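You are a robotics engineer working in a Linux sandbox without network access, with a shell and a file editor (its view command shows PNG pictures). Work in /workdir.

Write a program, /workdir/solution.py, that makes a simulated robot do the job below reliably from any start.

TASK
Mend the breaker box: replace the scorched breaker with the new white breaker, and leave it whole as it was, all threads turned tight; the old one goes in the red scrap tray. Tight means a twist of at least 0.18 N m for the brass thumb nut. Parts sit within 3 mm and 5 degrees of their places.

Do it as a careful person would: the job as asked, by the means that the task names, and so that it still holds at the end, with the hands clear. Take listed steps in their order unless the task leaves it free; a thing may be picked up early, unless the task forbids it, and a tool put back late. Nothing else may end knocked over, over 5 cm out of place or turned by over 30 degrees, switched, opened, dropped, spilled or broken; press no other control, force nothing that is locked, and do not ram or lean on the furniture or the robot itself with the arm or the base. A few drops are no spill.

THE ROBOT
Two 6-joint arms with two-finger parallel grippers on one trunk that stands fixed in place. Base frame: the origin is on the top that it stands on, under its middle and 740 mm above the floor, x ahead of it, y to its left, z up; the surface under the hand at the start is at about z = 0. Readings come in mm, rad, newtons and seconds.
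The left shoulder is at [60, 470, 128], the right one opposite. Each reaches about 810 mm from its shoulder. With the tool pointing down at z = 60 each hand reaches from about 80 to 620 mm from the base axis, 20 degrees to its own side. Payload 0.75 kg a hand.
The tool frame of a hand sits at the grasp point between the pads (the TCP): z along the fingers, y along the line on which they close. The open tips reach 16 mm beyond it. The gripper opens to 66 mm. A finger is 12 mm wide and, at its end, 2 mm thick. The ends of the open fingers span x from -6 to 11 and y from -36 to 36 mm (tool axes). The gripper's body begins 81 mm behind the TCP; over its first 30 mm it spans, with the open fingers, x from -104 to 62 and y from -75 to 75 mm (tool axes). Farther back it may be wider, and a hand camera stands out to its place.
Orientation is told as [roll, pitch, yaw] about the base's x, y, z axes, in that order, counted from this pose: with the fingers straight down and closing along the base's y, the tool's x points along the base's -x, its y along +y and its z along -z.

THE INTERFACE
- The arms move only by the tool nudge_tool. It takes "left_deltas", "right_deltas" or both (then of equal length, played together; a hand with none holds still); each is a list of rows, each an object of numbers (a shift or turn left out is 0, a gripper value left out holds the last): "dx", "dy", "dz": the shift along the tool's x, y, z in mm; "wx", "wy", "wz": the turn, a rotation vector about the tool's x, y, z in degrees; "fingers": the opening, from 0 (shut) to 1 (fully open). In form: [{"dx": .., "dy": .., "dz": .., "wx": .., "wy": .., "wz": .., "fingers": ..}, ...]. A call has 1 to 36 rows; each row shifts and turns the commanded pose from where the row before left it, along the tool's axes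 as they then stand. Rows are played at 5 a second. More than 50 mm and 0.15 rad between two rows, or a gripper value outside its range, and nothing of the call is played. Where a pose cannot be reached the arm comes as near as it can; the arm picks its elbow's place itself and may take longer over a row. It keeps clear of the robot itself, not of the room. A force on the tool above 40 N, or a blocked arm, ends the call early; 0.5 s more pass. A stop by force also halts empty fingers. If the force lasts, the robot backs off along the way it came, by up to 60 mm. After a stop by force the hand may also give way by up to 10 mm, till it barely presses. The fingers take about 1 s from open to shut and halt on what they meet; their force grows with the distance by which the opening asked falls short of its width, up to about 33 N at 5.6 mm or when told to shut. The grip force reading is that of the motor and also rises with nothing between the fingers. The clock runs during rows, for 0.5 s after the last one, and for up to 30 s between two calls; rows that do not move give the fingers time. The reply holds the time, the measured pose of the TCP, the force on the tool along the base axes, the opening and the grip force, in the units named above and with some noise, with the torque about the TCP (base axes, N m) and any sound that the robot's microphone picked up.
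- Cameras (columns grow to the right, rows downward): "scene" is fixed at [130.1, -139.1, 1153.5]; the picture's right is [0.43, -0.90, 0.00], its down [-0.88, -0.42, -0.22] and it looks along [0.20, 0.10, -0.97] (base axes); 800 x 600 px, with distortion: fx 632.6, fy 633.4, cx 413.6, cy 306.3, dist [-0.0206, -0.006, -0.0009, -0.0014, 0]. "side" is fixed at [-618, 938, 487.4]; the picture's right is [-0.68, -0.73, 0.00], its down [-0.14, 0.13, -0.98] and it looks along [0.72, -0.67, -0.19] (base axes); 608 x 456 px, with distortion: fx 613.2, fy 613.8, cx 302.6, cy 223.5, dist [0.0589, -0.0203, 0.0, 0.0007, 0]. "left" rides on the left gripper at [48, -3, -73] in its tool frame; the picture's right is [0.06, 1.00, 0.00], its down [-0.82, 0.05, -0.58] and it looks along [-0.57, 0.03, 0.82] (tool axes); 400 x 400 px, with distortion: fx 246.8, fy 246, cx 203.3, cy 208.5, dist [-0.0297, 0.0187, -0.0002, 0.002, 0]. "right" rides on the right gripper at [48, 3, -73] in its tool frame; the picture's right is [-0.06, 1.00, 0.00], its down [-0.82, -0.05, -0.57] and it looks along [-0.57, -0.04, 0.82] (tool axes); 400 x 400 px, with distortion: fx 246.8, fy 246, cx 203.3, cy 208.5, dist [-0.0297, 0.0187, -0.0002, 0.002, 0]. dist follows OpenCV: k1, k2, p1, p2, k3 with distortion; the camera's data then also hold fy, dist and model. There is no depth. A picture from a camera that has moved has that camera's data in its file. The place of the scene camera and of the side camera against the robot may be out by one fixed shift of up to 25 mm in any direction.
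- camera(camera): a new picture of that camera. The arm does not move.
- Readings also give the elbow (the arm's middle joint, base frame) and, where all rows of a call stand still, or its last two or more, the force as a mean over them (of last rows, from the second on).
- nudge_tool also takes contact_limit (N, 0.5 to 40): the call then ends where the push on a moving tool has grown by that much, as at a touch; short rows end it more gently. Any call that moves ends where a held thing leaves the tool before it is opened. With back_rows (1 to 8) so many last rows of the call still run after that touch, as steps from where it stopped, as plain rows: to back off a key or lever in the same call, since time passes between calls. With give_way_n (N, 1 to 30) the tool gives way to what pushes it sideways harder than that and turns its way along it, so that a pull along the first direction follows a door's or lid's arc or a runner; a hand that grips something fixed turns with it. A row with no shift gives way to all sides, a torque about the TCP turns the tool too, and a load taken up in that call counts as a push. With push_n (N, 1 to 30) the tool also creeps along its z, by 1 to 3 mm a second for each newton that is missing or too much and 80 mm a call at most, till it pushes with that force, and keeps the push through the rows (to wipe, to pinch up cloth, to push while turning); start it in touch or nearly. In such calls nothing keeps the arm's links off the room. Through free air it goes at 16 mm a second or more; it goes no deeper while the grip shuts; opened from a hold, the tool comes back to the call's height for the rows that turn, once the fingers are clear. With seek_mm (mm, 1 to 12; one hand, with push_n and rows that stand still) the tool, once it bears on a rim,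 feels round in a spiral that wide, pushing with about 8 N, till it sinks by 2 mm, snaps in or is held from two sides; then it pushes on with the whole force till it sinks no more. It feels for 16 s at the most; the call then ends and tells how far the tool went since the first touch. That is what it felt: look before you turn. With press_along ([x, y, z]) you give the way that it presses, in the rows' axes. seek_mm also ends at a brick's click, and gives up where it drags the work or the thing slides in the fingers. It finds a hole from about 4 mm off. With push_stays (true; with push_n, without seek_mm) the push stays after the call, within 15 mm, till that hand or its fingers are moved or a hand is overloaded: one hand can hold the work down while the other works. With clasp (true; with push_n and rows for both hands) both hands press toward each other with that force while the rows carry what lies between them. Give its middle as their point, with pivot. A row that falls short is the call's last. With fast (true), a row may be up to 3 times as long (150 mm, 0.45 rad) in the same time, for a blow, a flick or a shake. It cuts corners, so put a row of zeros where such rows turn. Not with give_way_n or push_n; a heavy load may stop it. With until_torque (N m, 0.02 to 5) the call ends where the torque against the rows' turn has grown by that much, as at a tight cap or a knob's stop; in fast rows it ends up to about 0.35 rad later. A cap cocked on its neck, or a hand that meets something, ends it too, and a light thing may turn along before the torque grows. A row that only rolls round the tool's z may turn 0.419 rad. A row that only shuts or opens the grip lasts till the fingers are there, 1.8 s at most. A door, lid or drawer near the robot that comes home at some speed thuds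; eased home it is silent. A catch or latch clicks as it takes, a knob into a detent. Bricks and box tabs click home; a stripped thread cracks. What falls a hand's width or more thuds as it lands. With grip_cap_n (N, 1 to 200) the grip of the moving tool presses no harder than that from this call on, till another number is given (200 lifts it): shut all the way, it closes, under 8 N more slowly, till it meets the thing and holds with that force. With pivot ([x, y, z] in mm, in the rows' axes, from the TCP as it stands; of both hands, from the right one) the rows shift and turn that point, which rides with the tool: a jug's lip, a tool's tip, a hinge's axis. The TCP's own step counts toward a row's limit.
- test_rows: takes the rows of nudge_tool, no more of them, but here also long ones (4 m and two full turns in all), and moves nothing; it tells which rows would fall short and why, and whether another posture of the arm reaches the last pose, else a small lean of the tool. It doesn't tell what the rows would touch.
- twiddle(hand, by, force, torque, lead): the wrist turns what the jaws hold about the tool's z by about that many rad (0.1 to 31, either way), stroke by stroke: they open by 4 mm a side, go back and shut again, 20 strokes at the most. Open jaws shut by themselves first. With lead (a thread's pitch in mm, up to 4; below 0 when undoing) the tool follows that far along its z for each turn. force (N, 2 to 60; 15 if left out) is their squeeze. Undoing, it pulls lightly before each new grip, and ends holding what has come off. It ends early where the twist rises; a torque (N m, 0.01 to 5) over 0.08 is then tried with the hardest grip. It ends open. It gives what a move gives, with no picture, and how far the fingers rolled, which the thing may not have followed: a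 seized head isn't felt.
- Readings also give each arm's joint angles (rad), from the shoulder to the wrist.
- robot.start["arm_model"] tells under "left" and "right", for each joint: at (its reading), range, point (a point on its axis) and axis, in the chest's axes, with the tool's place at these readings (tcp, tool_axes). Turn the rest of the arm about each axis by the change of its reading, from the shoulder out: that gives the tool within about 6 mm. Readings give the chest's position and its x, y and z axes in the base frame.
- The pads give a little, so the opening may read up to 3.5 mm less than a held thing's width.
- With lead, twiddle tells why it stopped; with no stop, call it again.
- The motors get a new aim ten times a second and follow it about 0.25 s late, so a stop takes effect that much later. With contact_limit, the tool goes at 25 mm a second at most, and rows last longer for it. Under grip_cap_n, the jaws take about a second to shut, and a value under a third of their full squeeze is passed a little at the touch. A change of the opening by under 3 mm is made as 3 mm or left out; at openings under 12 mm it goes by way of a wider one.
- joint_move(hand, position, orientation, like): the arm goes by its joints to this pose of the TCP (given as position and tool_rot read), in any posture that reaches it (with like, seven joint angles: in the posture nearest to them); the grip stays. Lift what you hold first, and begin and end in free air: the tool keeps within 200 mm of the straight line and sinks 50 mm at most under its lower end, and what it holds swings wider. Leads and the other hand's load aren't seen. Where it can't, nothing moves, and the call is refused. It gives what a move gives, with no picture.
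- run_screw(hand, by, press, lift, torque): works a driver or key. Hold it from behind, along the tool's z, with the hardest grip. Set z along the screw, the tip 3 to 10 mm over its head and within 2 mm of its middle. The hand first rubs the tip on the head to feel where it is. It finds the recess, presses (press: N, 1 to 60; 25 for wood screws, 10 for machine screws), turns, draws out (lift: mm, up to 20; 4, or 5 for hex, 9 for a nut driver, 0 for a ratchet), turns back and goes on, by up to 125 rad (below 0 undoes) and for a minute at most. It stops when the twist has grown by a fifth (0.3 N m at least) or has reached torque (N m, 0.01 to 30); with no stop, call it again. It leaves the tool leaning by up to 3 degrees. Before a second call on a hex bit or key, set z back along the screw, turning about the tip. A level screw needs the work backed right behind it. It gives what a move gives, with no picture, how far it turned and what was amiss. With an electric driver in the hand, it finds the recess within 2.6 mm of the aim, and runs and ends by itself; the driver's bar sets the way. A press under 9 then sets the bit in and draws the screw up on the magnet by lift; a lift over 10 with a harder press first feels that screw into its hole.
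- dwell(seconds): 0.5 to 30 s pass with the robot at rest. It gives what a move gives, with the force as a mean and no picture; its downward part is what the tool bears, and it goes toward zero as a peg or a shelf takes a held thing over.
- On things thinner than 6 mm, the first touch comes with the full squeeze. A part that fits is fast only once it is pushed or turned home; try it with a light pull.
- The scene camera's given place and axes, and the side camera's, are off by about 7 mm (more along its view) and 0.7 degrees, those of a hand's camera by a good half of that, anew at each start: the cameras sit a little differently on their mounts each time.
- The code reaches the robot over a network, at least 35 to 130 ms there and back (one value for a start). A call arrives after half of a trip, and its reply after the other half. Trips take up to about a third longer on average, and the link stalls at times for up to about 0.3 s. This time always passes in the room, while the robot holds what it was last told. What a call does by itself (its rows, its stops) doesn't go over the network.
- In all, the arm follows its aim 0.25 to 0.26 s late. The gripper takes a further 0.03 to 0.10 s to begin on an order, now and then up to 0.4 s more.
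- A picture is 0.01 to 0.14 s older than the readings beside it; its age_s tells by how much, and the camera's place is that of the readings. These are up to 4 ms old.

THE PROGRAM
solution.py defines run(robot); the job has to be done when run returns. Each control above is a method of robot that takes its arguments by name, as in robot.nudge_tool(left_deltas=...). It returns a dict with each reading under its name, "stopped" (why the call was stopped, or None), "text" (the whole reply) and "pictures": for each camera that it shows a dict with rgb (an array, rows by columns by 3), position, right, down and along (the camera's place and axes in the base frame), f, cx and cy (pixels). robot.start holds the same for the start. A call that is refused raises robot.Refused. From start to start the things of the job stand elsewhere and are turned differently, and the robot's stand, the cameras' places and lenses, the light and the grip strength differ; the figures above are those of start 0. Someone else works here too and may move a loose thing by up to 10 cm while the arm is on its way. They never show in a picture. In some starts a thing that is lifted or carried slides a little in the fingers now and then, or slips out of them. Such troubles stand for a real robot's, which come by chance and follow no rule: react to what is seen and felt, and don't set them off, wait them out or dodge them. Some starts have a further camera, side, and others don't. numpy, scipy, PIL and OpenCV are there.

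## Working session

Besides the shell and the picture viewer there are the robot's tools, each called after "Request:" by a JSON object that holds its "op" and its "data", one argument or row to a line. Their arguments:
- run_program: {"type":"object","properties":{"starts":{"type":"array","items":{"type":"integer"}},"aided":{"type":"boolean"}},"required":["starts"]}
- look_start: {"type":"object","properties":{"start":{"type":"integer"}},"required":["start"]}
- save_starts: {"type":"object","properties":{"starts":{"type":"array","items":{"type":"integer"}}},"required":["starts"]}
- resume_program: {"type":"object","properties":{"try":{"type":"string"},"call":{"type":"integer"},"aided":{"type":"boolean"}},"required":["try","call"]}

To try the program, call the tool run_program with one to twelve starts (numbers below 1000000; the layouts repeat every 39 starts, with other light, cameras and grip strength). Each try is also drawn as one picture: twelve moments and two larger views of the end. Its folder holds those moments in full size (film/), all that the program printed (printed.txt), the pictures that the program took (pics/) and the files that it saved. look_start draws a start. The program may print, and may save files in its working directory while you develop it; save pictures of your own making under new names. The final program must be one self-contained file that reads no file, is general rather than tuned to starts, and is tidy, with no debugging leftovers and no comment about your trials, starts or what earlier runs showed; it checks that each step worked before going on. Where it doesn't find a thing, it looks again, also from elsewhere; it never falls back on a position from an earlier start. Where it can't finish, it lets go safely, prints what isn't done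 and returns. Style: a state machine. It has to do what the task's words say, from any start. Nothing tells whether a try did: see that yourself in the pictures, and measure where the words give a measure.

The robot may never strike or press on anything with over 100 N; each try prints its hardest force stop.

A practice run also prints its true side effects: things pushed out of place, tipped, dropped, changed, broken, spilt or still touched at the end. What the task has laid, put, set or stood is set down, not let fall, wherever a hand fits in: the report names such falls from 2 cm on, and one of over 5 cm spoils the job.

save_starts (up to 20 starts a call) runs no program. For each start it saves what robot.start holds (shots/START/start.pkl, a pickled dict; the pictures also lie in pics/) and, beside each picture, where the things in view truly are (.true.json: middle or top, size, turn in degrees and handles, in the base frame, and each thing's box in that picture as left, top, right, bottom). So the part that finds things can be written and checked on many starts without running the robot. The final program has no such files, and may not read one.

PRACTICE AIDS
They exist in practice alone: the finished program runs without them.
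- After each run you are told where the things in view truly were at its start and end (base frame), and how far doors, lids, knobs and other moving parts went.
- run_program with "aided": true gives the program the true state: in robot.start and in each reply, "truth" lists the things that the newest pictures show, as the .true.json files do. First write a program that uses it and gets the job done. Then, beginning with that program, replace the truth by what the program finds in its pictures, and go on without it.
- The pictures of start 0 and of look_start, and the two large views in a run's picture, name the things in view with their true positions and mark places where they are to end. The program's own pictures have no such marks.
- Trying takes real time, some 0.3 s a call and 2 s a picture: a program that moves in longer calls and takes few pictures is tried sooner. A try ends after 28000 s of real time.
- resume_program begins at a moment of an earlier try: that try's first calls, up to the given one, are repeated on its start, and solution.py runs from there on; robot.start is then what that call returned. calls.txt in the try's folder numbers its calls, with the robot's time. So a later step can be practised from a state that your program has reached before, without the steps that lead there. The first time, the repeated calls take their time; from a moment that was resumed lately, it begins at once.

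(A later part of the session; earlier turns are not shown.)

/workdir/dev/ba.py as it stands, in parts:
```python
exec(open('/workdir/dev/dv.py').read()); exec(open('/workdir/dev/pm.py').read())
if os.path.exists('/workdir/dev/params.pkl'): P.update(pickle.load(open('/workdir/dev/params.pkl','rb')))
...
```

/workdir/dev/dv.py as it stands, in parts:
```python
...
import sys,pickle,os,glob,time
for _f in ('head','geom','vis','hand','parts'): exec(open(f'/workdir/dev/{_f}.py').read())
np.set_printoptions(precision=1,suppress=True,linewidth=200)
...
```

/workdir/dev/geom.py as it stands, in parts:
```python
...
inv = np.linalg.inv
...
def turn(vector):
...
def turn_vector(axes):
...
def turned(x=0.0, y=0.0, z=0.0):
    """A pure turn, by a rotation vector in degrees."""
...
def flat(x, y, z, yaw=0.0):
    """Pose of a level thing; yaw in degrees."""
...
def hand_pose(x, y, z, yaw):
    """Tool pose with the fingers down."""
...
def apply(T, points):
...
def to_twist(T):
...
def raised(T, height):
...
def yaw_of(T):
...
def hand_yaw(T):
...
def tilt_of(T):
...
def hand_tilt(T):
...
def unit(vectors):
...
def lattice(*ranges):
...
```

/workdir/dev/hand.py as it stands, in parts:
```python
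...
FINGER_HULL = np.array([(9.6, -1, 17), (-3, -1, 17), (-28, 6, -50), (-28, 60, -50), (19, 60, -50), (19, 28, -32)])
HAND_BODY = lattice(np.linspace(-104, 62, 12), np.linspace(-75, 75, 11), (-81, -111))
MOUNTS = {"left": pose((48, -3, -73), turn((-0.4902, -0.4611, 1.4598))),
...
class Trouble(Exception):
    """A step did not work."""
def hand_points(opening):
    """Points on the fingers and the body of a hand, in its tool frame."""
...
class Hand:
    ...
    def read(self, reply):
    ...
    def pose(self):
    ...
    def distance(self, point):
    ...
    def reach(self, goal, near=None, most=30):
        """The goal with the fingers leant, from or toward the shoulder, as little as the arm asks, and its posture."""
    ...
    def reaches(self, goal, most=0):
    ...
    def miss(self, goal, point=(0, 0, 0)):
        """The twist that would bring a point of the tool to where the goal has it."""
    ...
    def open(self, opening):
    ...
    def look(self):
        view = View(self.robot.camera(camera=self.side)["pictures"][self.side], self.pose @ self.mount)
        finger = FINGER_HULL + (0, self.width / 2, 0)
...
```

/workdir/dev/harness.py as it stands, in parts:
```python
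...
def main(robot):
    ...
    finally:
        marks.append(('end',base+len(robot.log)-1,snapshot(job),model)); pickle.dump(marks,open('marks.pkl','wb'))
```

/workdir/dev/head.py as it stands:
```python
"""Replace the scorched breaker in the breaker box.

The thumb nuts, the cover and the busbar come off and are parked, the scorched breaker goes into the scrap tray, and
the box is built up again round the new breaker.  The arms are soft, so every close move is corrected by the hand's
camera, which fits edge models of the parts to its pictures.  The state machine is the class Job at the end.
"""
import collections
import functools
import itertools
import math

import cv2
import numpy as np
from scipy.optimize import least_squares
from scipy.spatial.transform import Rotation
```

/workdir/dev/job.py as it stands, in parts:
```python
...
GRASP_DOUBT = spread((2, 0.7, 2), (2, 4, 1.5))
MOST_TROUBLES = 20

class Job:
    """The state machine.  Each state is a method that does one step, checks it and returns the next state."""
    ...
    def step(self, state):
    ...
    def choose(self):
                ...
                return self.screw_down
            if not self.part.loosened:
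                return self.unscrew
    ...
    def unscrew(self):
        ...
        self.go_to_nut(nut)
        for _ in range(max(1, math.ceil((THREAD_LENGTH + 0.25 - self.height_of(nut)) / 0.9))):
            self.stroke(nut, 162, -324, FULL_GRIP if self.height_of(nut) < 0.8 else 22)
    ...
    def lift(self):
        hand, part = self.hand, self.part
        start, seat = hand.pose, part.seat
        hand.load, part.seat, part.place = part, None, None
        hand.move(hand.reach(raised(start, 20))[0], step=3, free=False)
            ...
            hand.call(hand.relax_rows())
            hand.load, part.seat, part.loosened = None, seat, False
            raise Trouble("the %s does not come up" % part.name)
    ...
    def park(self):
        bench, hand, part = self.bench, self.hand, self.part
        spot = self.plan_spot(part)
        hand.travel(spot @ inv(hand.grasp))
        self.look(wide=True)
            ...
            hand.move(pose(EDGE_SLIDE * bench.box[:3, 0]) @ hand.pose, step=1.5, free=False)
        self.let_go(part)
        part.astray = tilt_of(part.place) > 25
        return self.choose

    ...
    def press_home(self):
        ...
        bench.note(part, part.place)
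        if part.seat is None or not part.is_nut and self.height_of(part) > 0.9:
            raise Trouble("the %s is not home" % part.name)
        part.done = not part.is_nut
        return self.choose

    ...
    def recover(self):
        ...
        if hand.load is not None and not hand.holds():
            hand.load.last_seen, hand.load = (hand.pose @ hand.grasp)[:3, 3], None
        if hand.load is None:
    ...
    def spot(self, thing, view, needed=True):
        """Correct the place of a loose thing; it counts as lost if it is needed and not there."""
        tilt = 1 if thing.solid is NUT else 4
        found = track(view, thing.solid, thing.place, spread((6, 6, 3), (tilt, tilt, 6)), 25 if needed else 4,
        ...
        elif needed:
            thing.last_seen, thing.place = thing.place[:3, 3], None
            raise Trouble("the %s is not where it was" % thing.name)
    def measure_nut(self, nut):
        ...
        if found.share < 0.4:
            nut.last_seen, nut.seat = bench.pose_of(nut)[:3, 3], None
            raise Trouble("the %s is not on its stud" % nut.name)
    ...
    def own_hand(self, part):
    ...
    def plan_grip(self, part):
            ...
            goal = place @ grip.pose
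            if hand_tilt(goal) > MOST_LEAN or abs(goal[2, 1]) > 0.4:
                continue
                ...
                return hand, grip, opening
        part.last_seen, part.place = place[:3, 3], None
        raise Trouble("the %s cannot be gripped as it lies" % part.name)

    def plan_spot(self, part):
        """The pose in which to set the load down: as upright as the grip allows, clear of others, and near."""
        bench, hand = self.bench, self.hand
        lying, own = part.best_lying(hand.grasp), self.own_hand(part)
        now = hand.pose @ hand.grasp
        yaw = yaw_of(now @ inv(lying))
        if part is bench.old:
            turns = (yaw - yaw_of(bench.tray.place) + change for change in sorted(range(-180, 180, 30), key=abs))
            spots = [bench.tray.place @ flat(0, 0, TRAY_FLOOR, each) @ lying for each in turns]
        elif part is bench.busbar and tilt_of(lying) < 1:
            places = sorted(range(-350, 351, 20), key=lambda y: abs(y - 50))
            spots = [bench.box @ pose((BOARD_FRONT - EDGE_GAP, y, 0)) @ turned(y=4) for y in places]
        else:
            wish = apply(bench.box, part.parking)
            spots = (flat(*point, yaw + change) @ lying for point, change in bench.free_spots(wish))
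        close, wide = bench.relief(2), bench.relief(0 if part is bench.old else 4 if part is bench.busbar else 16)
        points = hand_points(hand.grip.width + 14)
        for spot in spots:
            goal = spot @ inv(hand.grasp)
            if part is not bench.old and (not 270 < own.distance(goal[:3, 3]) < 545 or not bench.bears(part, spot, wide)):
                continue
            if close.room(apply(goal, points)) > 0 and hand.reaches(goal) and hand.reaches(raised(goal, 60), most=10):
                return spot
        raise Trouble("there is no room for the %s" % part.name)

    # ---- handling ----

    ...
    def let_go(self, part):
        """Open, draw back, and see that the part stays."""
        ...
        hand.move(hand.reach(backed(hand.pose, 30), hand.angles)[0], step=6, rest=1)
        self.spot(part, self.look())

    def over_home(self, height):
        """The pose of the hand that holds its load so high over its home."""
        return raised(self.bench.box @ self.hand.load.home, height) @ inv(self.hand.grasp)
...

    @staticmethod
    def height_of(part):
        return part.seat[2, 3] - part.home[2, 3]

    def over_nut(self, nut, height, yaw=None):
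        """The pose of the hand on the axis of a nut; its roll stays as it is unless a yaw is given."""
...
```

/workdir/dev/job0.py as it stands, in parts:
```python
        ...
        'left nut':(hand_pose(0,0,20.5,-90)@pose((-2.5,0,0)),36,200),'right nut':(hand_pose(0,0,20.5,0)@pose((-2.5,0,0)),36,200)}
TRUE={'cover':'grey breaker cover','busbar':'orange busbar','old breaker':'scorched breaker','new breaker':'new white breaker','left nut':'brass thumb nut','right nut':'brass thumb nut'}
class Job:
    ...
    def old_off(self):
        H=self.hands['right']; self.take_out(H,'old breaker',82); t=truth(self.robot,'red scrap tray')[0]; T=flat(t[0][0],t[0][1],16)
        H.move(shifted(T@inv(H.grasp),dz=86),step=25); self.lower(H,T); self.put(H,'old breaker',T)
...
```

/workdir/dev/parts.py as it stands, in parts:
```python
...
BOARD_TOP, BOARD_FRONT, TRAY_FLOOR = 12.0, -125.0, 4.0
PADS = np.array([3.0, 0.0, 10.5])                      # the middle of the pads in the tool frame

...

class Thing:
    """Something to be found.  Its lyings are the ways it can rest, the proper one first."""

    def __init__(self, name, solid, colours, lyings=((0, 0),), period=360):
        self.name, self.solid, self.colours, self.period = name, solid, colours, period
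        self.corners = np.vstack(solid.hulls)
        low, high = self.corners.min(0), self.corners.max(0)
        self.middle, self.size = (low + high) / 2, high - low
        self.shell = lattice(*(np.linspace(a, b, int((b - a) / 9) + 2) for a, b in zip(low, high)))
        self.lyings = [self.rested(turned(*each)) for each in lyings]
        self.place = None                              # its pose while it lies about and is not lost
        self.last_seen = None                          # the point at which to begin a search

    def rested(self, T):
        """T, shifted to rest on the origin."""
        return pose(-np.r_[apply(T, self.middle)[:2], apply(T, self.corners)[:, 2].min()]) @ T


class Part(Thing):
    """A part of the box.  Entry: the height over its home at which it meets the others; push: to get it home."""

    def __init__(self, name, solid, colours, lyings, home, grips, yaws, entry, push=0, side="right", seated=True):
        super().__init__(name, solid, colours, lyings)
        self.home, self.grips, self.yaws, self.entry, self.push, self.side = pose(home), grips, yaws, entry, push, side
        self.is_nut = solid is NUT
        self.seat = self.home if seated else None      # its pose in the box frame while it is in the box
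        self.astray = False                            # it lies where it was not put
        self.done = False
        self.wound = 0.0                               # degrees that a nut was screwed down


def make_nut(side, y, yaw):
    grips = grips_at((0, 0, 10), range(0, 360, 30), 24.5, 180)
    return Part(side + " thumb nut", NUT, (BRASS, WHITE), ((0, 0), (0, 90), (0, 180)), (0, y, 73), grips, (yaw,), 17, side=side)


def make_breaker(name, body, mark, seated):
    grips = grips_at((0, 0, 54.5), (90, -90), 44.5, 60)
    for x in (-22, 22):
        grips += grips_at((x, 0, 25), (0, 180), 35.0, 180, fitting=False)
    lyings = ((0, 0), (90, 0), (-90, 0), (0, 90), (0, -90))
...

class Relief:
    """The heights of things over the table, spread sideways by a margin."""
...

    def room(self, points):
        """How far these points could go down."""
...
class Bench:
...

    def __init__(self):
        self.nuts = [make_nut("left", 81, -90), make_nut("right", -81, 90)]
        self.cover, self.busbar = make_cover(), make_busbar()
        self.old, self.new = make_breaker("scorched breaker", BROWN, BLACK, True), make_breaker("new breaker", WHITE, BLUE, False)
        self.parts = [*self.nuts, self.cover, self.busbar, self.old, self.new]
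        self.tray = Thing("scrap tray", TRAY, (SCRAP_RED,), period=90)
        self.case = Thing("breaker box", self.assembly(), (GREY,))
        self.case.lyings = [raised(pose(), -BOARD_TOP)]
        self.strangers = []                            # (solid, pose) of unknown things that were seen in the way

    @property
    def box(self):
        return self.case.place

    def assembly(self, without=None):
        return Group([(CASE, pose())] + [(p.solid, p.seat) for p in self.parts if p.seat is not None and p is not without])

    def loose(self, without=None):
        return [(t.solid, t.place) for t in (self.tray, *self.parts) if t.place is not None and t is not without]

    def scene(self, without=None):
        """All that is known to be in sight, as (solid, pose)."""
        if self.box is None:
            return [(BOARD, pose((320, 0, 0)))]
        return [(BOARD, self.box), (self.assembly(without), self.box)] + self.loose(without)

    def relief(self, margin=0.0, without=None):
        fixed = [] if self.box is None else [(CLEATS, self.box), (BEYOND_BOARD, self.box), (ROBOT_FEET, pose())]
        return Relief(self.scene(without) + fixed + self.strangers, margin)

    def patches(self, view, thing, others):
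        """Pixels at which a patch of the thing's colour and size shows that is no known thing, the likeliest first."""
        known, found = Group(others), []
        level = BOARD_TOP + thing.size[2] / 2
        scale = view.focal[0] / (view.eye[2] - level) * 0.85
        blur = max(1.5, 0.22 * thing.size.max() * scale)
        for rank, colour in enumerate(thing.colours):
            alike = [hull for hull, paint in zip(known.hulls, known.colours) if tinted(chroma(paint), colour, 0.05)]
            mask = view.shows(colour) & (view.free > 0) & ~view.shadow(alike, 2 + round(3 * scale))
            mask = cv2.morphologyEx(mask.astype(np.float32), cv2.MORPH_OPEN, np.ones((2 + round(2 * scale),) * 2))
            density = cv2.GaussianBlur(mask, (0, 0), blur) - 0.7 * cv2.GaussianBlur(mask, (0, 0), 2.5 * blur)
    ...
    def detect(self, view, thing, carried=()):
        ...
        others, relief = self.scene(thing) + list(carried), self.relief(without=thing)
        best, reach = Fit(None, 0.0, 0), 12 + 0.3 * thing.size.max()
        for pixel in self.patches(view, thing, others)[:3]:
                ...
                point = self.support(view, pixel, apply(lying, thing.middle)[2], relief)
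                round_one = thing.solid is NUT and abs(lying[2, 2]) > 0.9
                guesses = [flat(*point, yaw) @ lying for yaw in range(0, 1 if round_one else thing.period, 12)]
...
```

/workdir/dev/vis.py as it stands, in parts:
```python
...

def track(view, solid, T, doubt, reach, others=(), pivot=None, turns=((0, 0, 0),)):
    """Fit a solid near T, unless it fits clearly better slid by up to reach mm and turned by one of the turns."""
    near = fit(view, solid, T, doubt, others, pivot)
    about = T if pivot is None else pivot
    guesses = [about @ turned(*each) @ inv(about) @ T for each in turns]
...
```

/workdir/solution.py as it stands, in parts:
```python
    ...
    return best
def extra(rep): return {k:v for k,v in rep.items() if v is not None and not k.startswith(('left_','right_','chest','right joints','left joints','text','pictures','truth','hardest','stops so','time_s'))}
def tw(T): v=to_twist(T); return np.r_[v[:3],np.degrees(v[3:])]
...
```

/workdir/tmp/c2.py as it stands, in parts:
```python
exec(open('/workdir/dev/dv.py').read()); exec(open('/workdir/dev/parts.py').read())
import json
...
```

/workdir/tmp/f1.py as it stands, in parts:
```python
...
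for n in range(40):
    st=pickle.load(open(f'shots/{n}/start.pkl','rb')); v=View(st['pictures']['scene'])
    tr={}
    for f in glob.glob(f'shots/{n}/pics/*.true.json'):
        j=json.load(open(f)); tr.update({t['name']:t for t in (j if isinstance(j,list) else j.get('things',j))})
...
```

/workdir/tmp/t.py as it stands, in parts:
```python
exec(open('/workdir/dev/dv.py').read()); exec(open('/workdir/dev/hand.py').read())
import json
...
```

```bash
cd /workdir; python3 - <<'P'
s=open('dev/vis.py').read()
s=s.replace('''def track(view, solid, T, doubt, reach, others=(), pivot=None, turns=((0, 0, 0),)):
    """Fit a solid near T, unless it fits clearly better slid by up to reach mm and turned by one of the turns."""
    near = fit(view, solid, T, doubt, others, pivot)
''','''def track(view, solid, T, doubt, reach, others=(), pivot=None, turns=((0, 0, 0),), enough=0.7):
    """Fit a solid near T; if too small a share of it fits, also try it slid by up to reach mm and turned."""
    near = fit(view, solid, T, doubt, others, pivot)
    if near.share > enough:
        return near
''')
open('dev/vis.py','w').write(s)

s=open('dev/parts.py').read()
s=s.replace('''PADS = np.array''','''THREAD_LENGTH = 6.0                                    # of a nut, at 1 mm a turn
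PADS = np.array''')
a=s.index('class Thing:'); b=s.index('class Relief:')
s=s[:a]+'''class Thing:
    """Something to be found.  Its lyings are the ways it can rest, the proper one first."""

    def __init__(self, name, solid, colours, lyings=((0, 0),), period=360):
        self.name, self.solid, self.colours, self.period = name, solid, colours, period
        self.is_nut = solid is NUT
        self.corners = np.vstack(solid.hulls)
        low, high = self.corners.min(0), self.corners.max(0)
        self.middle, self.size = (low + high) / 2, high - low
        self.shell = lattice(*(np.linspace(a, b, int((b - a) / 9) + 2) for a, b in zip(low, high)))
        self.lyings = [self.rested(turned(*each)) for each in lyings]
        self.place = None                              # its pose while it lies about
        self.seat = None                               # its pose in the box frame while it is in the box
        self.last_seen = None                          # the point at which to begin a search

    @property
    def lost(self):
        return self.place is None and self.seat is None

    def lose(self, T):
        self.last_seen, self.place, self.seat = apply(T, self.middle), None, None

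    def rested(self, T):
        """T, shifted to rest on the origin."""
        return pose(-np.r_[apply(T, self.middle)[:2], apply(T, self.corners)[:, 2].min()]) @ T


class Part(Thing):
    """A part of the box.

    home: its place in the box frame; yaw: that of the hand which takes it from there; entry: the height over its
    home at which it meets the other parts; push: the force that gets it home; parking: where it had best wait.
    """

    def __init__(self, name, solid, colours, lyings, grips, home, yaw, entry, push, parking):
        super().__init__(name, solid, colours, lyings)
        self.grips, self.yaw, self.entry, self.push, self.parking = grips, yaw, entry, push, np.r_[parking, 0]
        self.home = self.seat = pose(home)
        self.astray = False                            # it has toppled, or it lies in the way
        self.loosened = False
        self.done = False

    @property
    def height(self):
        """How far over its home it sits."""
        return self.seat[2, 3] - self.home[2, 3]

    def best_lying(self, grasp):
        """The most upright way in which a hand that holds the part so can set it down."""
        held = [hand_pose(0, 0, 0, 0) @ turned(y=lean) @ grasp for lean in range(-52, 53, 2)]
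        for lying in self.lyings:
            up = lying[2, :3]
            ups = [unit(T[2, :3] * (1, 1, 0)) if self.is_nut and abs(up[2]) < 0.5 else up for T in held]
            misses = [np.cross(T[:3, :3] @ each, (0, 0, 1)) if T[2, :3] @ each > 0.97 else None for T, each in zip(held, ups)]
            for size, index in sorted((np.linalg.norm(miss), k) for k, miss in enumerate(misses) if miss is not None):
                T = self.rested(pose(axes=turn(misses[index] * min(1, 0.07 / (size + 1e-9)))) @ held[index])
                if apply(T @ inv(grasp), HAND_BODY)[:, 2].min() > 0:
                    return T
        return self.rested(held[len(held) // 2])


def make_nut(side, sign):
    yaws = range(0, 360, 30)
    grips = grips_at((0, 0, 10), yaws, 24.5, 12) + [grip for z in (5.5, 11.5) for grip in grips_at((0, 0, z), yaws, 24.5, 180, False)]
    return Part(side + " thumb nut", NUT, (BRASS, WHITE), ((0, 0), (0, 90), (0, 180)), grips,
                home=(0, 81 * sign, 73), yaw=-90 * sign, entry=17, push=2, parking=(0, 150 * sign))


def make_breaker(name, body, mark):
    grips = grips_at((0, 0, 54.5), (90, -90), 44.5, 60)
    grips += [grip for x in (-22, 22) for grip in grips_at((x, 0, 25), (0, 180), 35.0, 180, False)]
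    return Part(name, breaker(body, mark), (body,), ((0, 0), (90, 0), (-90, 0), (0, 90), (0, -90)), grips,
                home=(0, 0, 20), yaw=90, entry=72.6, push=23, parking=(0, -200))


def make_cover():
    return Part("cover", COVER, (GREY,), ((0, 0),), grips_at((-49.85, 0, 40), (90, -90), 9.0, 12),
                home=(0, 0, 43), yaw=90, entry=23, push=3, parking=(-213, -145))


def make_busbar():
    return Part("busbar", BUSBAR, (ORANGE,), ((0, 0), (0, 90), (0, -110)), grips_at((3, 0, 23), (0, 180), 39.0, 64),
                home=(31.2, 0, 56), yaw=0, entry=8, push=23, parking=(BOARD_FRONT, 50))


'''+s[b:]
a=s.index('    def __init__(self):\n        self.nuts'); b=s.index('    def assembly(self')
s=s[:a]+'''    def __init__(self):
        self.nuts = [make_nut("left", 1), make_nut("right", -1)]
        self.cover, self.busbar = make_cover(), make_busbar()
        self.old, self.new = make_breaker("scorched breaker", BROWN, BLACK), make_breaker("new breaker", WHITE, BLUE)
        self.new.seat = None
        self.parts = [*self.nuts, self.cover, self.busbar, self.old, self.new]
        self.tray = Thing("scrap tray", TRAY, (SCRAP_RED,), period=90)
        self.case = Thing("breaker box", self.assembly(), (GREY,))
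        self.case.lyings = [raised(pose(), -BOARD_TOP)]
        self.strangers = []                            # (solid, pose) of unknown things that were felt in the way

    @property
    def box(self):
        return self.case.place

    def pose_of(self, thing):
        return thing.place if thing.seat is None else self.box @ thing.seat

    def due(self):
        """The part that the job asks for next, or None."""
        if not self.old.done:
            return next((part for part in (*self.nuts, self.cover, self.busbar) if part.seat is not None), self.old)
        return next((part for part in (self.new, self.busbar, self.cover, *self.nuts[::-1]) if not part.done), None)

    def note(self, thing, T):
        """Take down where a thing is: at its home, in the tray, or lying about."""
        thing.place = T
        if thing is self.tray:
            return
        off = inv(self.box @ thing.home) @ T
        yaw = 0.0 if thing.is_nut else yaw_of(off)
        if math.hypot(*off[:2, 3]) < 2.5 and max(tilt_of(off), abs(yaw)) < 5 + 5 * thing.is_nut and abs(off[2, 3]) < 3 + 8 * thing.is_nut:
            aside = off[:2, 3] if thing is self.cover else (0, 0)
            thing.place, thing.seat = None, thing.home @ flat(*aside, off[2, 3], yaw * (thing is self.cover))
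        elif thing is self.old and self.tray.place is not None:
            inside = apply(inv(self.tray.place) @ T, thing.corners)
            thing.done = np.abs(inside[:, :2]).max() < 64 and inside[:, 2].min() < TRAY_FLOOR + 6
        resting = apply(T, thing.corners)[:, 2].min()
        thing.astray = thing.seat is None and not thing.done and (tilt_of(T) > 25 or resting > BOARD_TOP + 14)

'''+s[b:]
s=s.replace('''    def patches(self''','''    def free_spots(self, wish):
        """Points on the table or the board, each with turns to try, the nearest to a wish first."""
        points = lattice(range(60, 501, 10), range(-400, 401, 10), (0,))
        points[:, 2] = self.relief().at(points)
        points, turns = points[points[:, 2] <= BOARD_TOP], np.arange(-180, 180, 30)
        cost = np.linalg.norm(points - wish, axis=1)[:, None] + np.abs(turns)
        return ((points[k // len(turns)], turns[k % len(turns)]) for k in cost.argsort(None))

    def patches(self''')
s=s.replace('''    def room(self, points):''','''    def is_level(self, points, margin):
        """Whether the ground under these points and round them is bare and of one height."""
        heights = self.at((points[:, None] + lattice(*[(-margin, 0, margin)] * 2, (0,))).reshape(-1, 3))
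        return heights.min() == heights.max() <= BOARD_TOP

    def room(self, points):''')
s=s.replace("round_one = thing.solid is NUT and","round_one = thing.is_nut and")
s=s.replace("12 + 0.3 * thing.size.max()","10 + 0.42 * thing.size.max()")
open('dev/parts.py','w').write(s)

s=open('dev/hand.py').read()
s=s.replace("HAND_BODY = lattice(np.linspace(-104, 62, 12), np.linspace(-75, 75, 11), (-81, -111))","HAND_BODY = lattice(np.linspace(-104, 62, 12), np.linspace(-75, 75, 11), (-74, -111))    # with a margin")
open('dev/hand.py','w').write(s)

s=open('dev/job.py').read()
s=s.replace("self.height_of(nut)","nut.height").replace("self.height_of(part)","part.height").replace("yaws[0]","yaw")
s=s.replace('''    @staticmethod
    def height_of(part):
        return part.seat[2, 3] - part.home[2, 3]

''','')
s=s.replace("MOST_TROUBLES = 20","EDGE_GAP, EDGE_SLIDE = 12.0, 4.5                       # the busbar is set down before the board and slid to lean on it\nMOST_TROUBLES = 20")
s=s.replace("MOST_LEAN","50")
s=s.replace("hand.load, part.seat, part.place = part, None, None","hand.load, part.seat, part.place, part.astray = part, None, None, False")
s=s.replace("start, seat = hand.pose, part.seat\n","start, seat, place = hand.pose, part.seat, part.place\n")
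s=s.replace("hand.load, part.seat, part.loosened = None, seat, False","hand.load, part.seat, part.place, part.loosened = None, seat, place, False")
s=s.replace('''        self.let_go(part)
        part.astray = tilt_of(part.place) > 25
''','''        self.let_go(part)
''')
s=s.replace('''        self.let_go(part)
        bench.note(part, part.place)
''','''        self.let_go(part)
''')
s=s.replace('''        self.spot(part, self.look())

    def over_home''','''        self.spot(part, self.look())
        self.bench.note(part, part.place)

    def over_home''')
s=s.replace('''        bench, hand, part = self.bench, self.hand, self.part
        for force in (part.push''','''        hand, part = self.hand, self.part
        for force in (part.push''')
s=s.replace('''        part.done = not part.is_nut
''','''        if not part.is_nut:
            part.seat, part.done = raised(part.seat, -part.height), True
''')
s=s.replace("hand.load.last_seen, hand.load = (hand.pose @ hand.grasp)[:3, 3], None","hand.load.lose(hand.pose @ hand.grasp)\n            hand.load = None")
s=s.replace("thing.last_seen, thing.place = thing.place[:3, 3], None","thing.lose(thing.place)")
s=s.replace("nut.last_seen, nut.seat = bench.pose_of(nut)[:3, 3], None","nut.lose(bench.pose_of(nut))")
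s=s.replace("part.last_seen, part.place = place[:3, 3], None","part.lose(place)")
s=s.replace("tilt = 1 if thing.solid is NUT else 4","tilt = 1 if thing.is_nut else 4")
s=s.replace("hand.grasp = hand.grasp @ turned(z=part.yaw - hand_yaw(inv(hand.grasp))).T","hand.grasp = hand.grasp @ turned(z=hand_yaw(inv(hand.grasp)) - part.yaw)")
s=s.replace("        bench, hand, part = self.bench, self.hand, self.part\n        if part.is_nut:\n            hand.grasp","        hand, part = self.hand, self.part\n        if part.is_nut:\n            hand.grasp")
a=s.index('    def plan_spot(self'); b=s.index('    # ---- handling ----')
s=s[:a]+'''    def plan_spot(self, part):
        """The pose in which to set the load down: as upright as the grip allows, and clear of other things."""
        bench, hand = self.bench, self.hand
        lying, bare, wide = part.best_lying(hand.grasp), bench.relief(), bench.relief(8)
        yaw = yaw_of(hand.pose @ hand.grasp @ inv(lying))
        if part is bench.old:
            turns = (yaw - yaw_of(bench.tray.place) + change for change in sorted(range(-180, 180, 30), key=abs))
            spots = (bench.tray.place @ flat(0, 0, TRAY_FLOOR, each) @ lying for each in turns)
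        elif part is bench.busbar and tilt_of(lying) < 25:
            places = sorted(range(-350, 351, 10), key=lambda y: abs(y - part.parking[1]))
            spots = (bench.box @ pose((BOARD_FRONT - EDGE_GAP, y, 0)) @ turned(y=4) for y in places)
            spots = (spot for spot in spots if bare.is_level(apply(spot, part.shell - (14, 0, 0)), 10))
        else:
            spots = (flat(*point, yaw + change) @ lying for point, change in bench.free_spots(apply(bench.box, part.parking)))
            spots = (spot for spot in spots if bare.is_level(apply(spot, part.shell), 10))
        points = hand_points(hand.grip.width + 14)
        for spot in spots:
            goal = spot @ inv(hand.grasp)
            if ((part is bench.old or 270 < self.own_hand(part).distance(goal[:3, 3]) < 545)
                    and wide.room(apply(goal, points)) > 0 and hand.reaches(goal) and hand.reaches(raised(goal, 60), 10)):
                return spot
        raise Trouble("there is no room for the %s" % part.name)

'''+s[b:]
open('dev/job.py','w').write(s)
P
cat > dev/xl.py <<'P'
# dev: experiment layer (logging, checkpoints)
import pickle,builtins,base64,time,traceback
_dbg=open('dbg.txt','w')
def dbg(*a,**k): builtins.print(*a,file=_dbg,flush=True)
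def print(*a): dbg('##',*a); builtins.print(*[str(x)[:150] for x in a])
np.set_printoptions(precision=1,suppress=True,linewidth=200)
def tw(T): v=to_twist(T); return np.r_[v[:3],np.degrees(v[3:])]
def extra(rep): return {k:v for k,v in rep.items() if v is not None and not k.startswith(('left_','right_','chest','right joints','left joints','text','pictures','truth','hardest','stops so','time_s'))}
class Rec:
    def __init__(s, robot): s._r=robot; s.start=robot.start; s.Refused=robot.Refused; s.log=[dict(name='start',kw={},rep=robot.start)]; s.base=0
    def __getattr__(s, n):
        f=getattr(s._r,n)
        def g(**kw):
            rep=f(**kw); s.log.append(dict(name=n,kw=kw,rep=rep))
            e=extra(rep) if n!='camera' else None
            if e: dbg('   !',s.n,str(e)[:200])
            return rep
        return g
    @property
    def n(s): return s.base+len(s.log)-1
JOB=None
def things(j): return [*j.bench.parts,j.bench.tray,j.bench.case]
def sname(solid):
    if JOB is None: return '?'
    return next((t.name for t in things(JOB) if t.solid is solid),'box')
TRUE={'cover':'grey breaker cover','busbar':'orange busbar','scorched breaker':'scorched breaker','new breaker':'new white breaker','left thumb nut':'brass thumb nut','right thumb nut':'brass thumb nut','scrap tray':'red scrap tray'}
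def truth(name):
    for l in JOB.robot.log[::-1][:12]:
        t=[x for x in l['rep'].get('truth',[]) if x['name']==TRUE.get(name)]
        if t: return [(x['centre'],x['yaw'],x['tilt']) for x in t]
ATTR=('place','seat','last_seen','astray','done','loosened')
def snapshot(j):
    th={t.name:{k:getattr(t,k) for k in ATTR if hasattr(t,k)} for t in things(j)}
    hs={s:{**{k:v for k,v in H.__dict__.items() if k not in('robot','arm','reply')},'load':H.load and H.load.name,'grip':H.grip and tuple(H.grip)} for s,H in j.hands.items()}
    d={k:v for k,v in j.__dict__.items() if k not in('robot','hands','bench','hand','part')}
    return pickle.dumps((th,hs,d,j.hand.side,j.part and j.part.name))
def restore(j,blob):
    th,hs,d,side,part=pickle.loads(blob); by={t.name:t for t in things(j)}
    for n,a in th.items(): by[n].__dict__.update(a)
    for s,H in j.hands.items():
        H.__dict__.update(hs[s]); H.load=by.get(H.load); H.grip=H.grip and Grip(*H.grip); H.reply=j.robot.start
    j.__dict__.update(d); j.hand=j.hands[side]; j.part=by.get(part)
_track=track
def track(view,solid,T,doubt,reach,others=(),pivot=None,*a,**k):
    t0=time.process_time(); f=_track(view,solid,T,doubt,reach,others,pivot,*a,**k); P=T if pivot is None else pivot
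    if f.count or sname(solid)!='box': dbg('   %d %s %.2f %d'%(JOB.robot.n,sname(solid),f.share,f.count),tw(inv(P)@f.pose@inv(T)@P),'%.1fs'%(time.process_time()-t0))
    return f
_detect=Bench.detect
def _d(self,view,thing,*a):
    t0=time.process_time(); f=_detect(self,view,thing,*a)
    dbg('   %d detect %s %.2f %d'%(JOB.robot.n,thing.name,f.share,f.count),None if f.pose is None else (apply(f.pose,thing.middle),round(yaw_of(f.pose)),round(tilt_of(f.pose))),truth(thing.name) or '','%.1fs'%(time.process_time()-t0)); return f
Bench.detect=_d
_hl=Hand.look
def _l(self):
    v=_hl(self); self.robot.log[-1]['snap']=snapshot(JOB); return v
Hand.look=_l
_settle=Hand.settle
def _s(self,goal,*a,**k):
    n=self.robot.n; _settle(self,goal,*a,**k)
    if self.robot.n-n>5: dbg('   settle',self.robot.n-n,self.miss(goal,a[3] if len(a)>3 else (0,0,0))*[1,1,1,57.3,57.3,57.3])
Hand.settle=_s
_pd=Hand.push_down
def _p(self,force,*a,**k):
    z=self.pose[2,3]; _pd(self,force,*a,**k); dbg('   push',force,k or '','dz %.1f'%(self.pose[2,3]-z),self.force,'h %.1f'%JOB.load_height())
Hand.push_down=_p
_sink=Job.sink
def _k(self):
    n=self.robot.n; o=lambda:tw(inv(self.bench.box@self.hand.load.home)@self.hand.pose@self.hand.grasp); a=o(); ok=_sink(self); dbg('   sink',ok,self.robot.n-n,a,o(),self.hand.force); return ok
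Job.sink=_k
_pg=Job.plan_grip
def _g(self,part):
    t0=time.process_time(); h,g,o=_pg(self,part); dbg('   grip',h.side,'lean',g.lean,g.fitting,'open',o,'tilt %.0f yaw %.0f'%(hand_tilt(self.bench.pose_of(part)@g.pose),hand_yaw(self.bench.pose_of(part)@g.pose)),'%.1fs'%(time.process_time()-t0)); return h,g,o
Job.plan_grip=_g
_ps=Job.plan_spot
def _q(self,part):
    t0=time.process_time(); T=_ps(self,part); dbg('   spot',T[:3,3],'tilt %.0f hand %.0f'%(tilt_of(T),hand_tilt(T@inv(self.hand.grasp))),'%.1fs'%(time.process_time()-t0)); return T
Job.plan_spot=_q
_st=Job.stroke
def _t(self,nut,*a,**k):
    stop=_st(self,nut,*a,**k); dbg('   stroke',a,'wrist %.0f h %.1f tq %.2f w %.1f'%(self.hand.wrist,nut.height,self.hand.twist,self.hand.width)); return stop
Job.stroke=_t
def run(robot):
    global JOB
    robot=Rec(robot); state='choose'
    if RESUME:
        state,robot.base,blob,model=pickle.loads(base64.b64decode(RESUME)); state=THEN or state; robot.start={**model,**robot.start}
    job=JOB=Job(robot); model={k:v for k,v in robot.start.items() if k not in('pictures','truth','text')}
    if RESUME: restore(job,blob)
    marks=[]; state=getattr(job,state)
    try:
        while state:
            nm=state.__name__
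            if nm!='choose':
                marks.append((nm+':'+(job.part.name.split()[0] if job.part else ''),robot.n,snapshot(job),model)); dbg('==',marks[-1][0],robot.n,'t',job.hand.reply['time_s'],'shift',job.hand.shift,np.degrees(turn_vector(job.hand.tilt)))
            if nm==STOP: break
            state=job.step(state)
            if nm not in('choose','take') and job.part and truth(job.part.name): dbg('   true',truth(job.part.name))
    except Exception as e:
        print('EXC',[(f.name,f.lineno) for f in traceback.extract_tb(e.__traceback__)][-5:],repr(e))
    finally:
        dbg('cpu',time.process_time()); marks.append(('end',robot.n,snapshot(job),model)); pickle.dump(marks,open('marks.pkl','wb')); pickle.dump(robot.log,open('log.pkl','wb'))
STOP=None
P
cat > dev/bx.sh <<'P'
#!/bin/bash
# dev build:  [X=extra.py] bx.sh [run state[#k] [then]]
cd /workdir; (cat dev/head.py dev/geom.py; echo; echo; cat dev/vis.py; echo; echo; cat dev/hand.py; echo; echo; cat dev/parts.py; echo; echo; cat dev/job.py dev/xl.py; python3 - $1 $2 $3 <<'Q'
import sys,pickle,base64
a=sys.argv[1:]
if a:
    nm,_,k=a[1].partition('#')
    m=[m for m in pickle.load(open('runs/%s/marks.pkl'%a[0],'rb')) if m[0]==nm][int(k or 0)]
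    print('RESUME=%r'%base64.b64encode(pickle.dumps((m[0].split(':')[0],)+m[1:]))); print('THEN=%r'%(a[2] if len(a)>2 else None)); print('resume',a[0],'call',m[1],file=sys.stderr)
else: print('RESUME=None')
Q
[ -n "$X" ] && cat $X) > solution.py; python3 -m py_compile solution.py
P
sed -i "s/('head','geom','vis','hand','parts')/('head','geom','vis','hand','parts','job')/" dev/dv.py
rm dev/harness.py dev/rec.py dev/job0.py dev/e?.py dev/ba.py dev/fing.py dev/kin0.py dev/lib0.py dev/pm.py dev/params.pkl
dev/bx.sh; python3 -m pyflakes solution.py 2>/dev/null | head
cat > tmp/g1.py <<'P'
exec(open('/workdir/dev/dv.py').read())
import json
class R: pass
for n in range(39):
    st=pickle.load(open(f'shots/{n}/start.pkl','rb')); r=R(); r.start=st
    tr={}
    for f in glob.glob(f'shots/{n}/pics/*.true.json'):
        j=json.load(open(f)); tr.update({t['name']:t for t in (j if isinstance(j,list) else j.get('things',j))})
    J=Job(r); B=J.bench; t0=time.time()
    B.case.place=flat(*tr['grey breaker cover']['centre'][:2],0); t=tr['red scrap tray']; B.tray.place=flat(*t['centre'][:2],12,t['yaw']); t=tr['new white breaker']; B.new.place=flat(*t['centre'][:2],12,t['yaw']+90)
    out=[]
    try:
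      for p in (*B.nuts,B.cover,B.busbar,B.old):
        h,g,o=J.plan_grip(p); J.hand=h; h.load,h.grip,h.grasp=p,g,inv(g.pose); h.reading=B.pose_of(p)@g.pose; p.seat=None
        assert h.reaches(h.reading) and h.reaches(raised(h.reading,p.entry+20),4),p.name
        T=J.plan_spot(p); p.place=T; h.load=None; out.append('%s%s/%d'%(h.side[0],T[:2,3].astype(int),yaw_of(T)))
      for p in (B.new,B.busbar,B.cover,*B.nuts):
        h,g,o=J.plan_grip(p); G=p.place@g.pose; out.append('%s:%d,%d,%d'%(h.side[0],g.lean,o-g.width,hand_tilt(h.reach(G)[0])))
        if not p.is_nut: assert h.reaches(B.box@p.home@g.pose) and h.reaches(raised(B.box@p.home@g.pose,p.entry+20)),p.name
        p.place=None; p.seat=p.home
    except Exception as e: out.append(repr(e))
    print(n,*out,'%.1f'%(time.time()-t0))
P
python3 tmp/g1.py
```

```text
0 l[320 100]/0 r[ 350 -190]/0 r[ 100 -190]/0 r[181   5]/0 r[ 428 -365]/0 r:0,14,0 r:0,14,3 r:0,14,0 l:0,14,0 r:0,14,0 9.5
1 l[320 110]/0 r[ 320 -190]/0 r[ 100 -190]/0 r[181   5]/0 r[ 428 -365]/0 r:0,14,0 r:0,14,3 r:0,14,0 l:0,14,0 r:0,14,0 7.1
2 l[320 100]/0 r[ 280 -200]/0 r[ 100 -190]/0 r[181   5]/0 r[ 428 -365]/0 r:0,14,0 r:0,14,3 r:0,14,0 l:0,14,0 r:0,14,0 6.4
3 l[320 110]/0 r[ 230 -200]/0 r[ 100 -190]/0 r[181   5]/0 r[ 322 -268]/0 r:0,14,0 r:0,14,3 r:0,14,0 l:0,14,0 r:0,14,0 6.5
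4 l[320 100]/0 r[ 320 -190]/0 r[ 100 -190]/0 r[181   5]/0 r[ 422 -323]/0 r:0,14,0 r:0,14,3 r:0,14,0 l:0,14,0 r:0,14,0 6.5
5 l[320 100]/0 r[ 320 -200]/0 r[ 100 -190]/0 r[181   5]/0 r[ 428 -365]/0 r:0,14,0 r:0,14,3 r:0,14,0 l:0,14,0 r:0,14,0 6.4
6 l[320 100]/0 r[ 320 -200]/0 r[ 100 -190]/0 r[181   5]/0 r[ 428 -365]/0 r:0,14,0 r:0,14,3 r:0,14,0 l:0,14,0 r:0,14,0 7.5
7 l[320 110]/0 r[ 320 -200]/0 r[ 100 -190]/0 r[181   5]/0 r[ 428 -365]/0 r:0,14,0 r:0,14,3 r:0,14,0 l:0,14,0 r:0,14,0 6.5
8 l[320 110]/0 r[ 320 -190]/0 r[ 100 -190]/0 r[181   5]/0 r[ 428 -365]/0 r:0,14,0 r:0,14,3 r:0,14,0 l:0,14,0 r:0,14,0 7.0
9 l[320 100]/0 r[ 320 -190]/0 r[ 100 -190]/0 r[181   5]/0 r[ 428 -365]/0 r:0,14,0 r:0,14,3 r:0,14,0 l:0,14,0 r:0,14,0 6.8
10 l[320 110]/0 r[ 320 -200]/0 r[ 100 -190]/0 r[181   5]/0 r[ 428 -365]/0 r:0,14,0 r:0,14,3 r:0,14,0 l:0,14,0 r:0,14,0 6.6
11 l[320 110]/0 r[ 300 -190]/0 r[ 100 -190]/0 r[181   5]/0 r[ 428 -365]/0 r:0,14,0 r:0,14,3 r:0,14,0 l:0,14,0 r:0,14,0 6.3
12 l[320 100]/0 r[ 320 -200]/0 r[ 100 -190]/0 r[181   5]/0 r[ 428 -365]/0 r:0,14,0 r:0,14,3 r:0,14,0 l:0,14,0 r:0,14,0 6.0
13 l[320 110]/0 r[ 320 -190]/0 r[ 100 -190]/0 r[181   5]/0 r[ 428 -365]/0 r:0,14,0 r:0,14,3 r:0,14,0 l:0,14,0 r:0,14,0 6.2
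14 l[320 100]/0 r[ 320 -200]/0 r[ 100 -190]/0 r[181   5]/0 r[ 428 -365]/0 r:0,14,0 r:0,14,3 r:0,14,0 l:0,14,0 r:0,14,0 6.8
15 l[320 100]/0 r[ 320 -190]/0 r[ 100 -190]/0 r[181   5]/0 r[ 428 -365]/0 r:0,14,0 r:0,14,3 r:0,14,0 l:0,14,0 r:0,14,0 6.8
16 l[320 110]/0 r[ 320 -200]/0 r[ 100 -190]/0 r[181   5]/0 r[ 428 -365]/0 r:0,14,0 r:0,14,3 r:0,14,0 l:0,14,0 r:0,14,0 8.0
17 l[320 110]/0 r[ 320 -190]/0 r[ 100 -190]/0 r[181   5]/0 r[ 374 -293]/0 r:0,14,0 r:0,14,3 r:0,14,0 l:0,14,0 r:0,14,0 8.8
18 l[320 110]/0 r[ 320 -200]/0 r[ 100 -190]/0 r[181   5]/0 r[ 428 -365]/0 r:0,14,0 r:0,14,3 r:0,14,0 l:0,14,0 r:0,14,0 8.5
19 l[320 100]/0 r[ 370 -190]/0 r[ 100 -190]/0 r[181   5]/0 r[ 428 -365]/0 r:0,14,0 r:0,14,3 r:0,14,0 l:0,14,0 r:0,14,0 8.7
20 l[320 110]/0 r[ 330 -190]/0 r[ 100 -190]/0 r[181   5]/0 r[ 428 -365]/0 r:0,14,0 r:0,14,3 r:0,14,0 l:0,14,0 r:0,14,0 7.4
21 l[320 100]/0 r[ 320 -190]/0 r[ 100 -190]/0 r[181   5]/0 r[ 428 -365]/0 r:0,14,0 r:0,14,3 r:0,14,0 l:0,14,0 r:0,14,0 7.0
22 l[320 110]/0 r[ 390 -190]/0 r[ 100 -190]/0 r[181   5]/0 r[ 428 -365]/0 r:0,14,0 r:0,14,3 r:0,14,0 l:0,14,0 r:0,14,0 6.5
23 l[320 110]/0 r[ 380 -190]/0 r[ 100 -190]/0 r[181   5]/0 r[ 428 -365]/0 r:0,14,0 r:0,14,3 r:0,14,0 l:0,14,0 r:0,14,0 6.3
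24 l[320 100]/0 r[ 320 -200]/0 r[ 100 -190]/0 r[181   5]/0 r[ 428 -365]/0 r:0,14,0 r:0,14,3 r:0,14,0 l:0,14,0 r:0,14,0 6.3
25 l[320 100]/0 r[ 240 -190]/0 r[ 100 -190]/0 r[181   5]/0 r[ 428 -365]/0 r:0,14,0 r:0,14,3 r:0,14,0 l:0,14,0 r:0,14,0 7.2
26 l[320 100]/0 r[ 320 -190]/0 r[ 100 -190]/0 r[181   5]/0 r[ 371 -294]/0 r:0,14,0 r:0,14,3 r:0,14,0 l:0,14,0 r:0,14,0 6.2
27 l[320 110]/0 r[ 310 -270]/0 r[ 100 -190]/0 r[181   5]/0 r[ 422 -263]/0 r:0,14,0 r:0,14,3 r:0,14,0 l:0,14,0 r:0,14,0 7.0
28 l[320 110]/0 r[ 360 -190]/0 r[ 100 -190]/0 r[181   5]/0 r[ 428 -365]/0 r:0,14,0 r:0,14,3 r:0,14,0 l:0,14,0 r:0,14,0 7.7
29 l[320 110]/0 r[ 430 -190]/0 r[ 100 -190]/0 r[181   5]/0 r[ 309 -251]/0 r:0,14,0 r:0,14,3 r:0,14,0 l:0,14,0 r:0,14,0 5.9
30 l[320 110]/0 r[ 320 -190]/0 r[ 100 -190]/0 r[181   5]/0 r[ 428 -365]/0 r:0,14,0 r:0,14,3 r:0,14,0 l:0,14,0 r:0,14,0 6.0
31 l[320 100]/0 r[ 320 -190]/0 r[ 100 -190]/0 r[181   5]/0 r[ 428 -365]/0 r:0,14,0 r:0,14,3 r:0,14,0 l:0,14,0 r:0,14,0 6.6
32 l[320 100]/0 r[ 320 -200]/0 r[ 100 -190]/0 r[181   5]/0 r[ 428 -365]/0 r:0,14,0 r:0,14,3 r:0,14,0 l:0,14,0 r:0,14,0 6.6
33 r[230  50]/0 r[ 280 -300]/0 r[ 100 -200]/0 r[181 -25]/0 r[ 397 -308]/0 r:0,14,0 r:0,14,3 r:0,14,0 r:0,14,0 r:0,14,0 6.3
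34 l[320 100]/0 r[ 320 -200]/0 r[ 100 -190]/0 r[181   5]/0 r[ 428 -365]/0 r:0,14,0 r:0,14,3 r:0,14,0 l:0,14,0 r:0,14,0 6.0
35 l[320 110]/0 r[ 390 -190]/0 r[ 100 -190]/0 r[181   5]/0 r[ 324 -267]/0 r:0,14,0 r:0,14,3 r:0,14,0 l:0,14,0 r:0,14,0 5.9
36 l[320 110]/0 r[ 360 -190]/0 r[ 100 -190]/0 r[181   5]/0 r[ 428 -365]/0 r:0,14,0 r:0,14,3 r:0,14,0 l:0,14,0 r:0,14,0 5.7
37 l[320 110]/0 r[ 280 -200]/0 r[ 100 -190]/0 r[181   5]/0 r[ 428 -365]/0 r:0,14,0 r:0,14,3 r:0,14,0 l:0,14,0 r:0,14,0 5.7
38 l[320 110]/0 r[ 320 -190]/0 r[ 100 -190]/0 r[181   5]/0 r[ 428 -365]/0 r:-8,14,8 r:0,14,3 r:0,14,0 l:0,14,0 r:0,14,0 6.0
```

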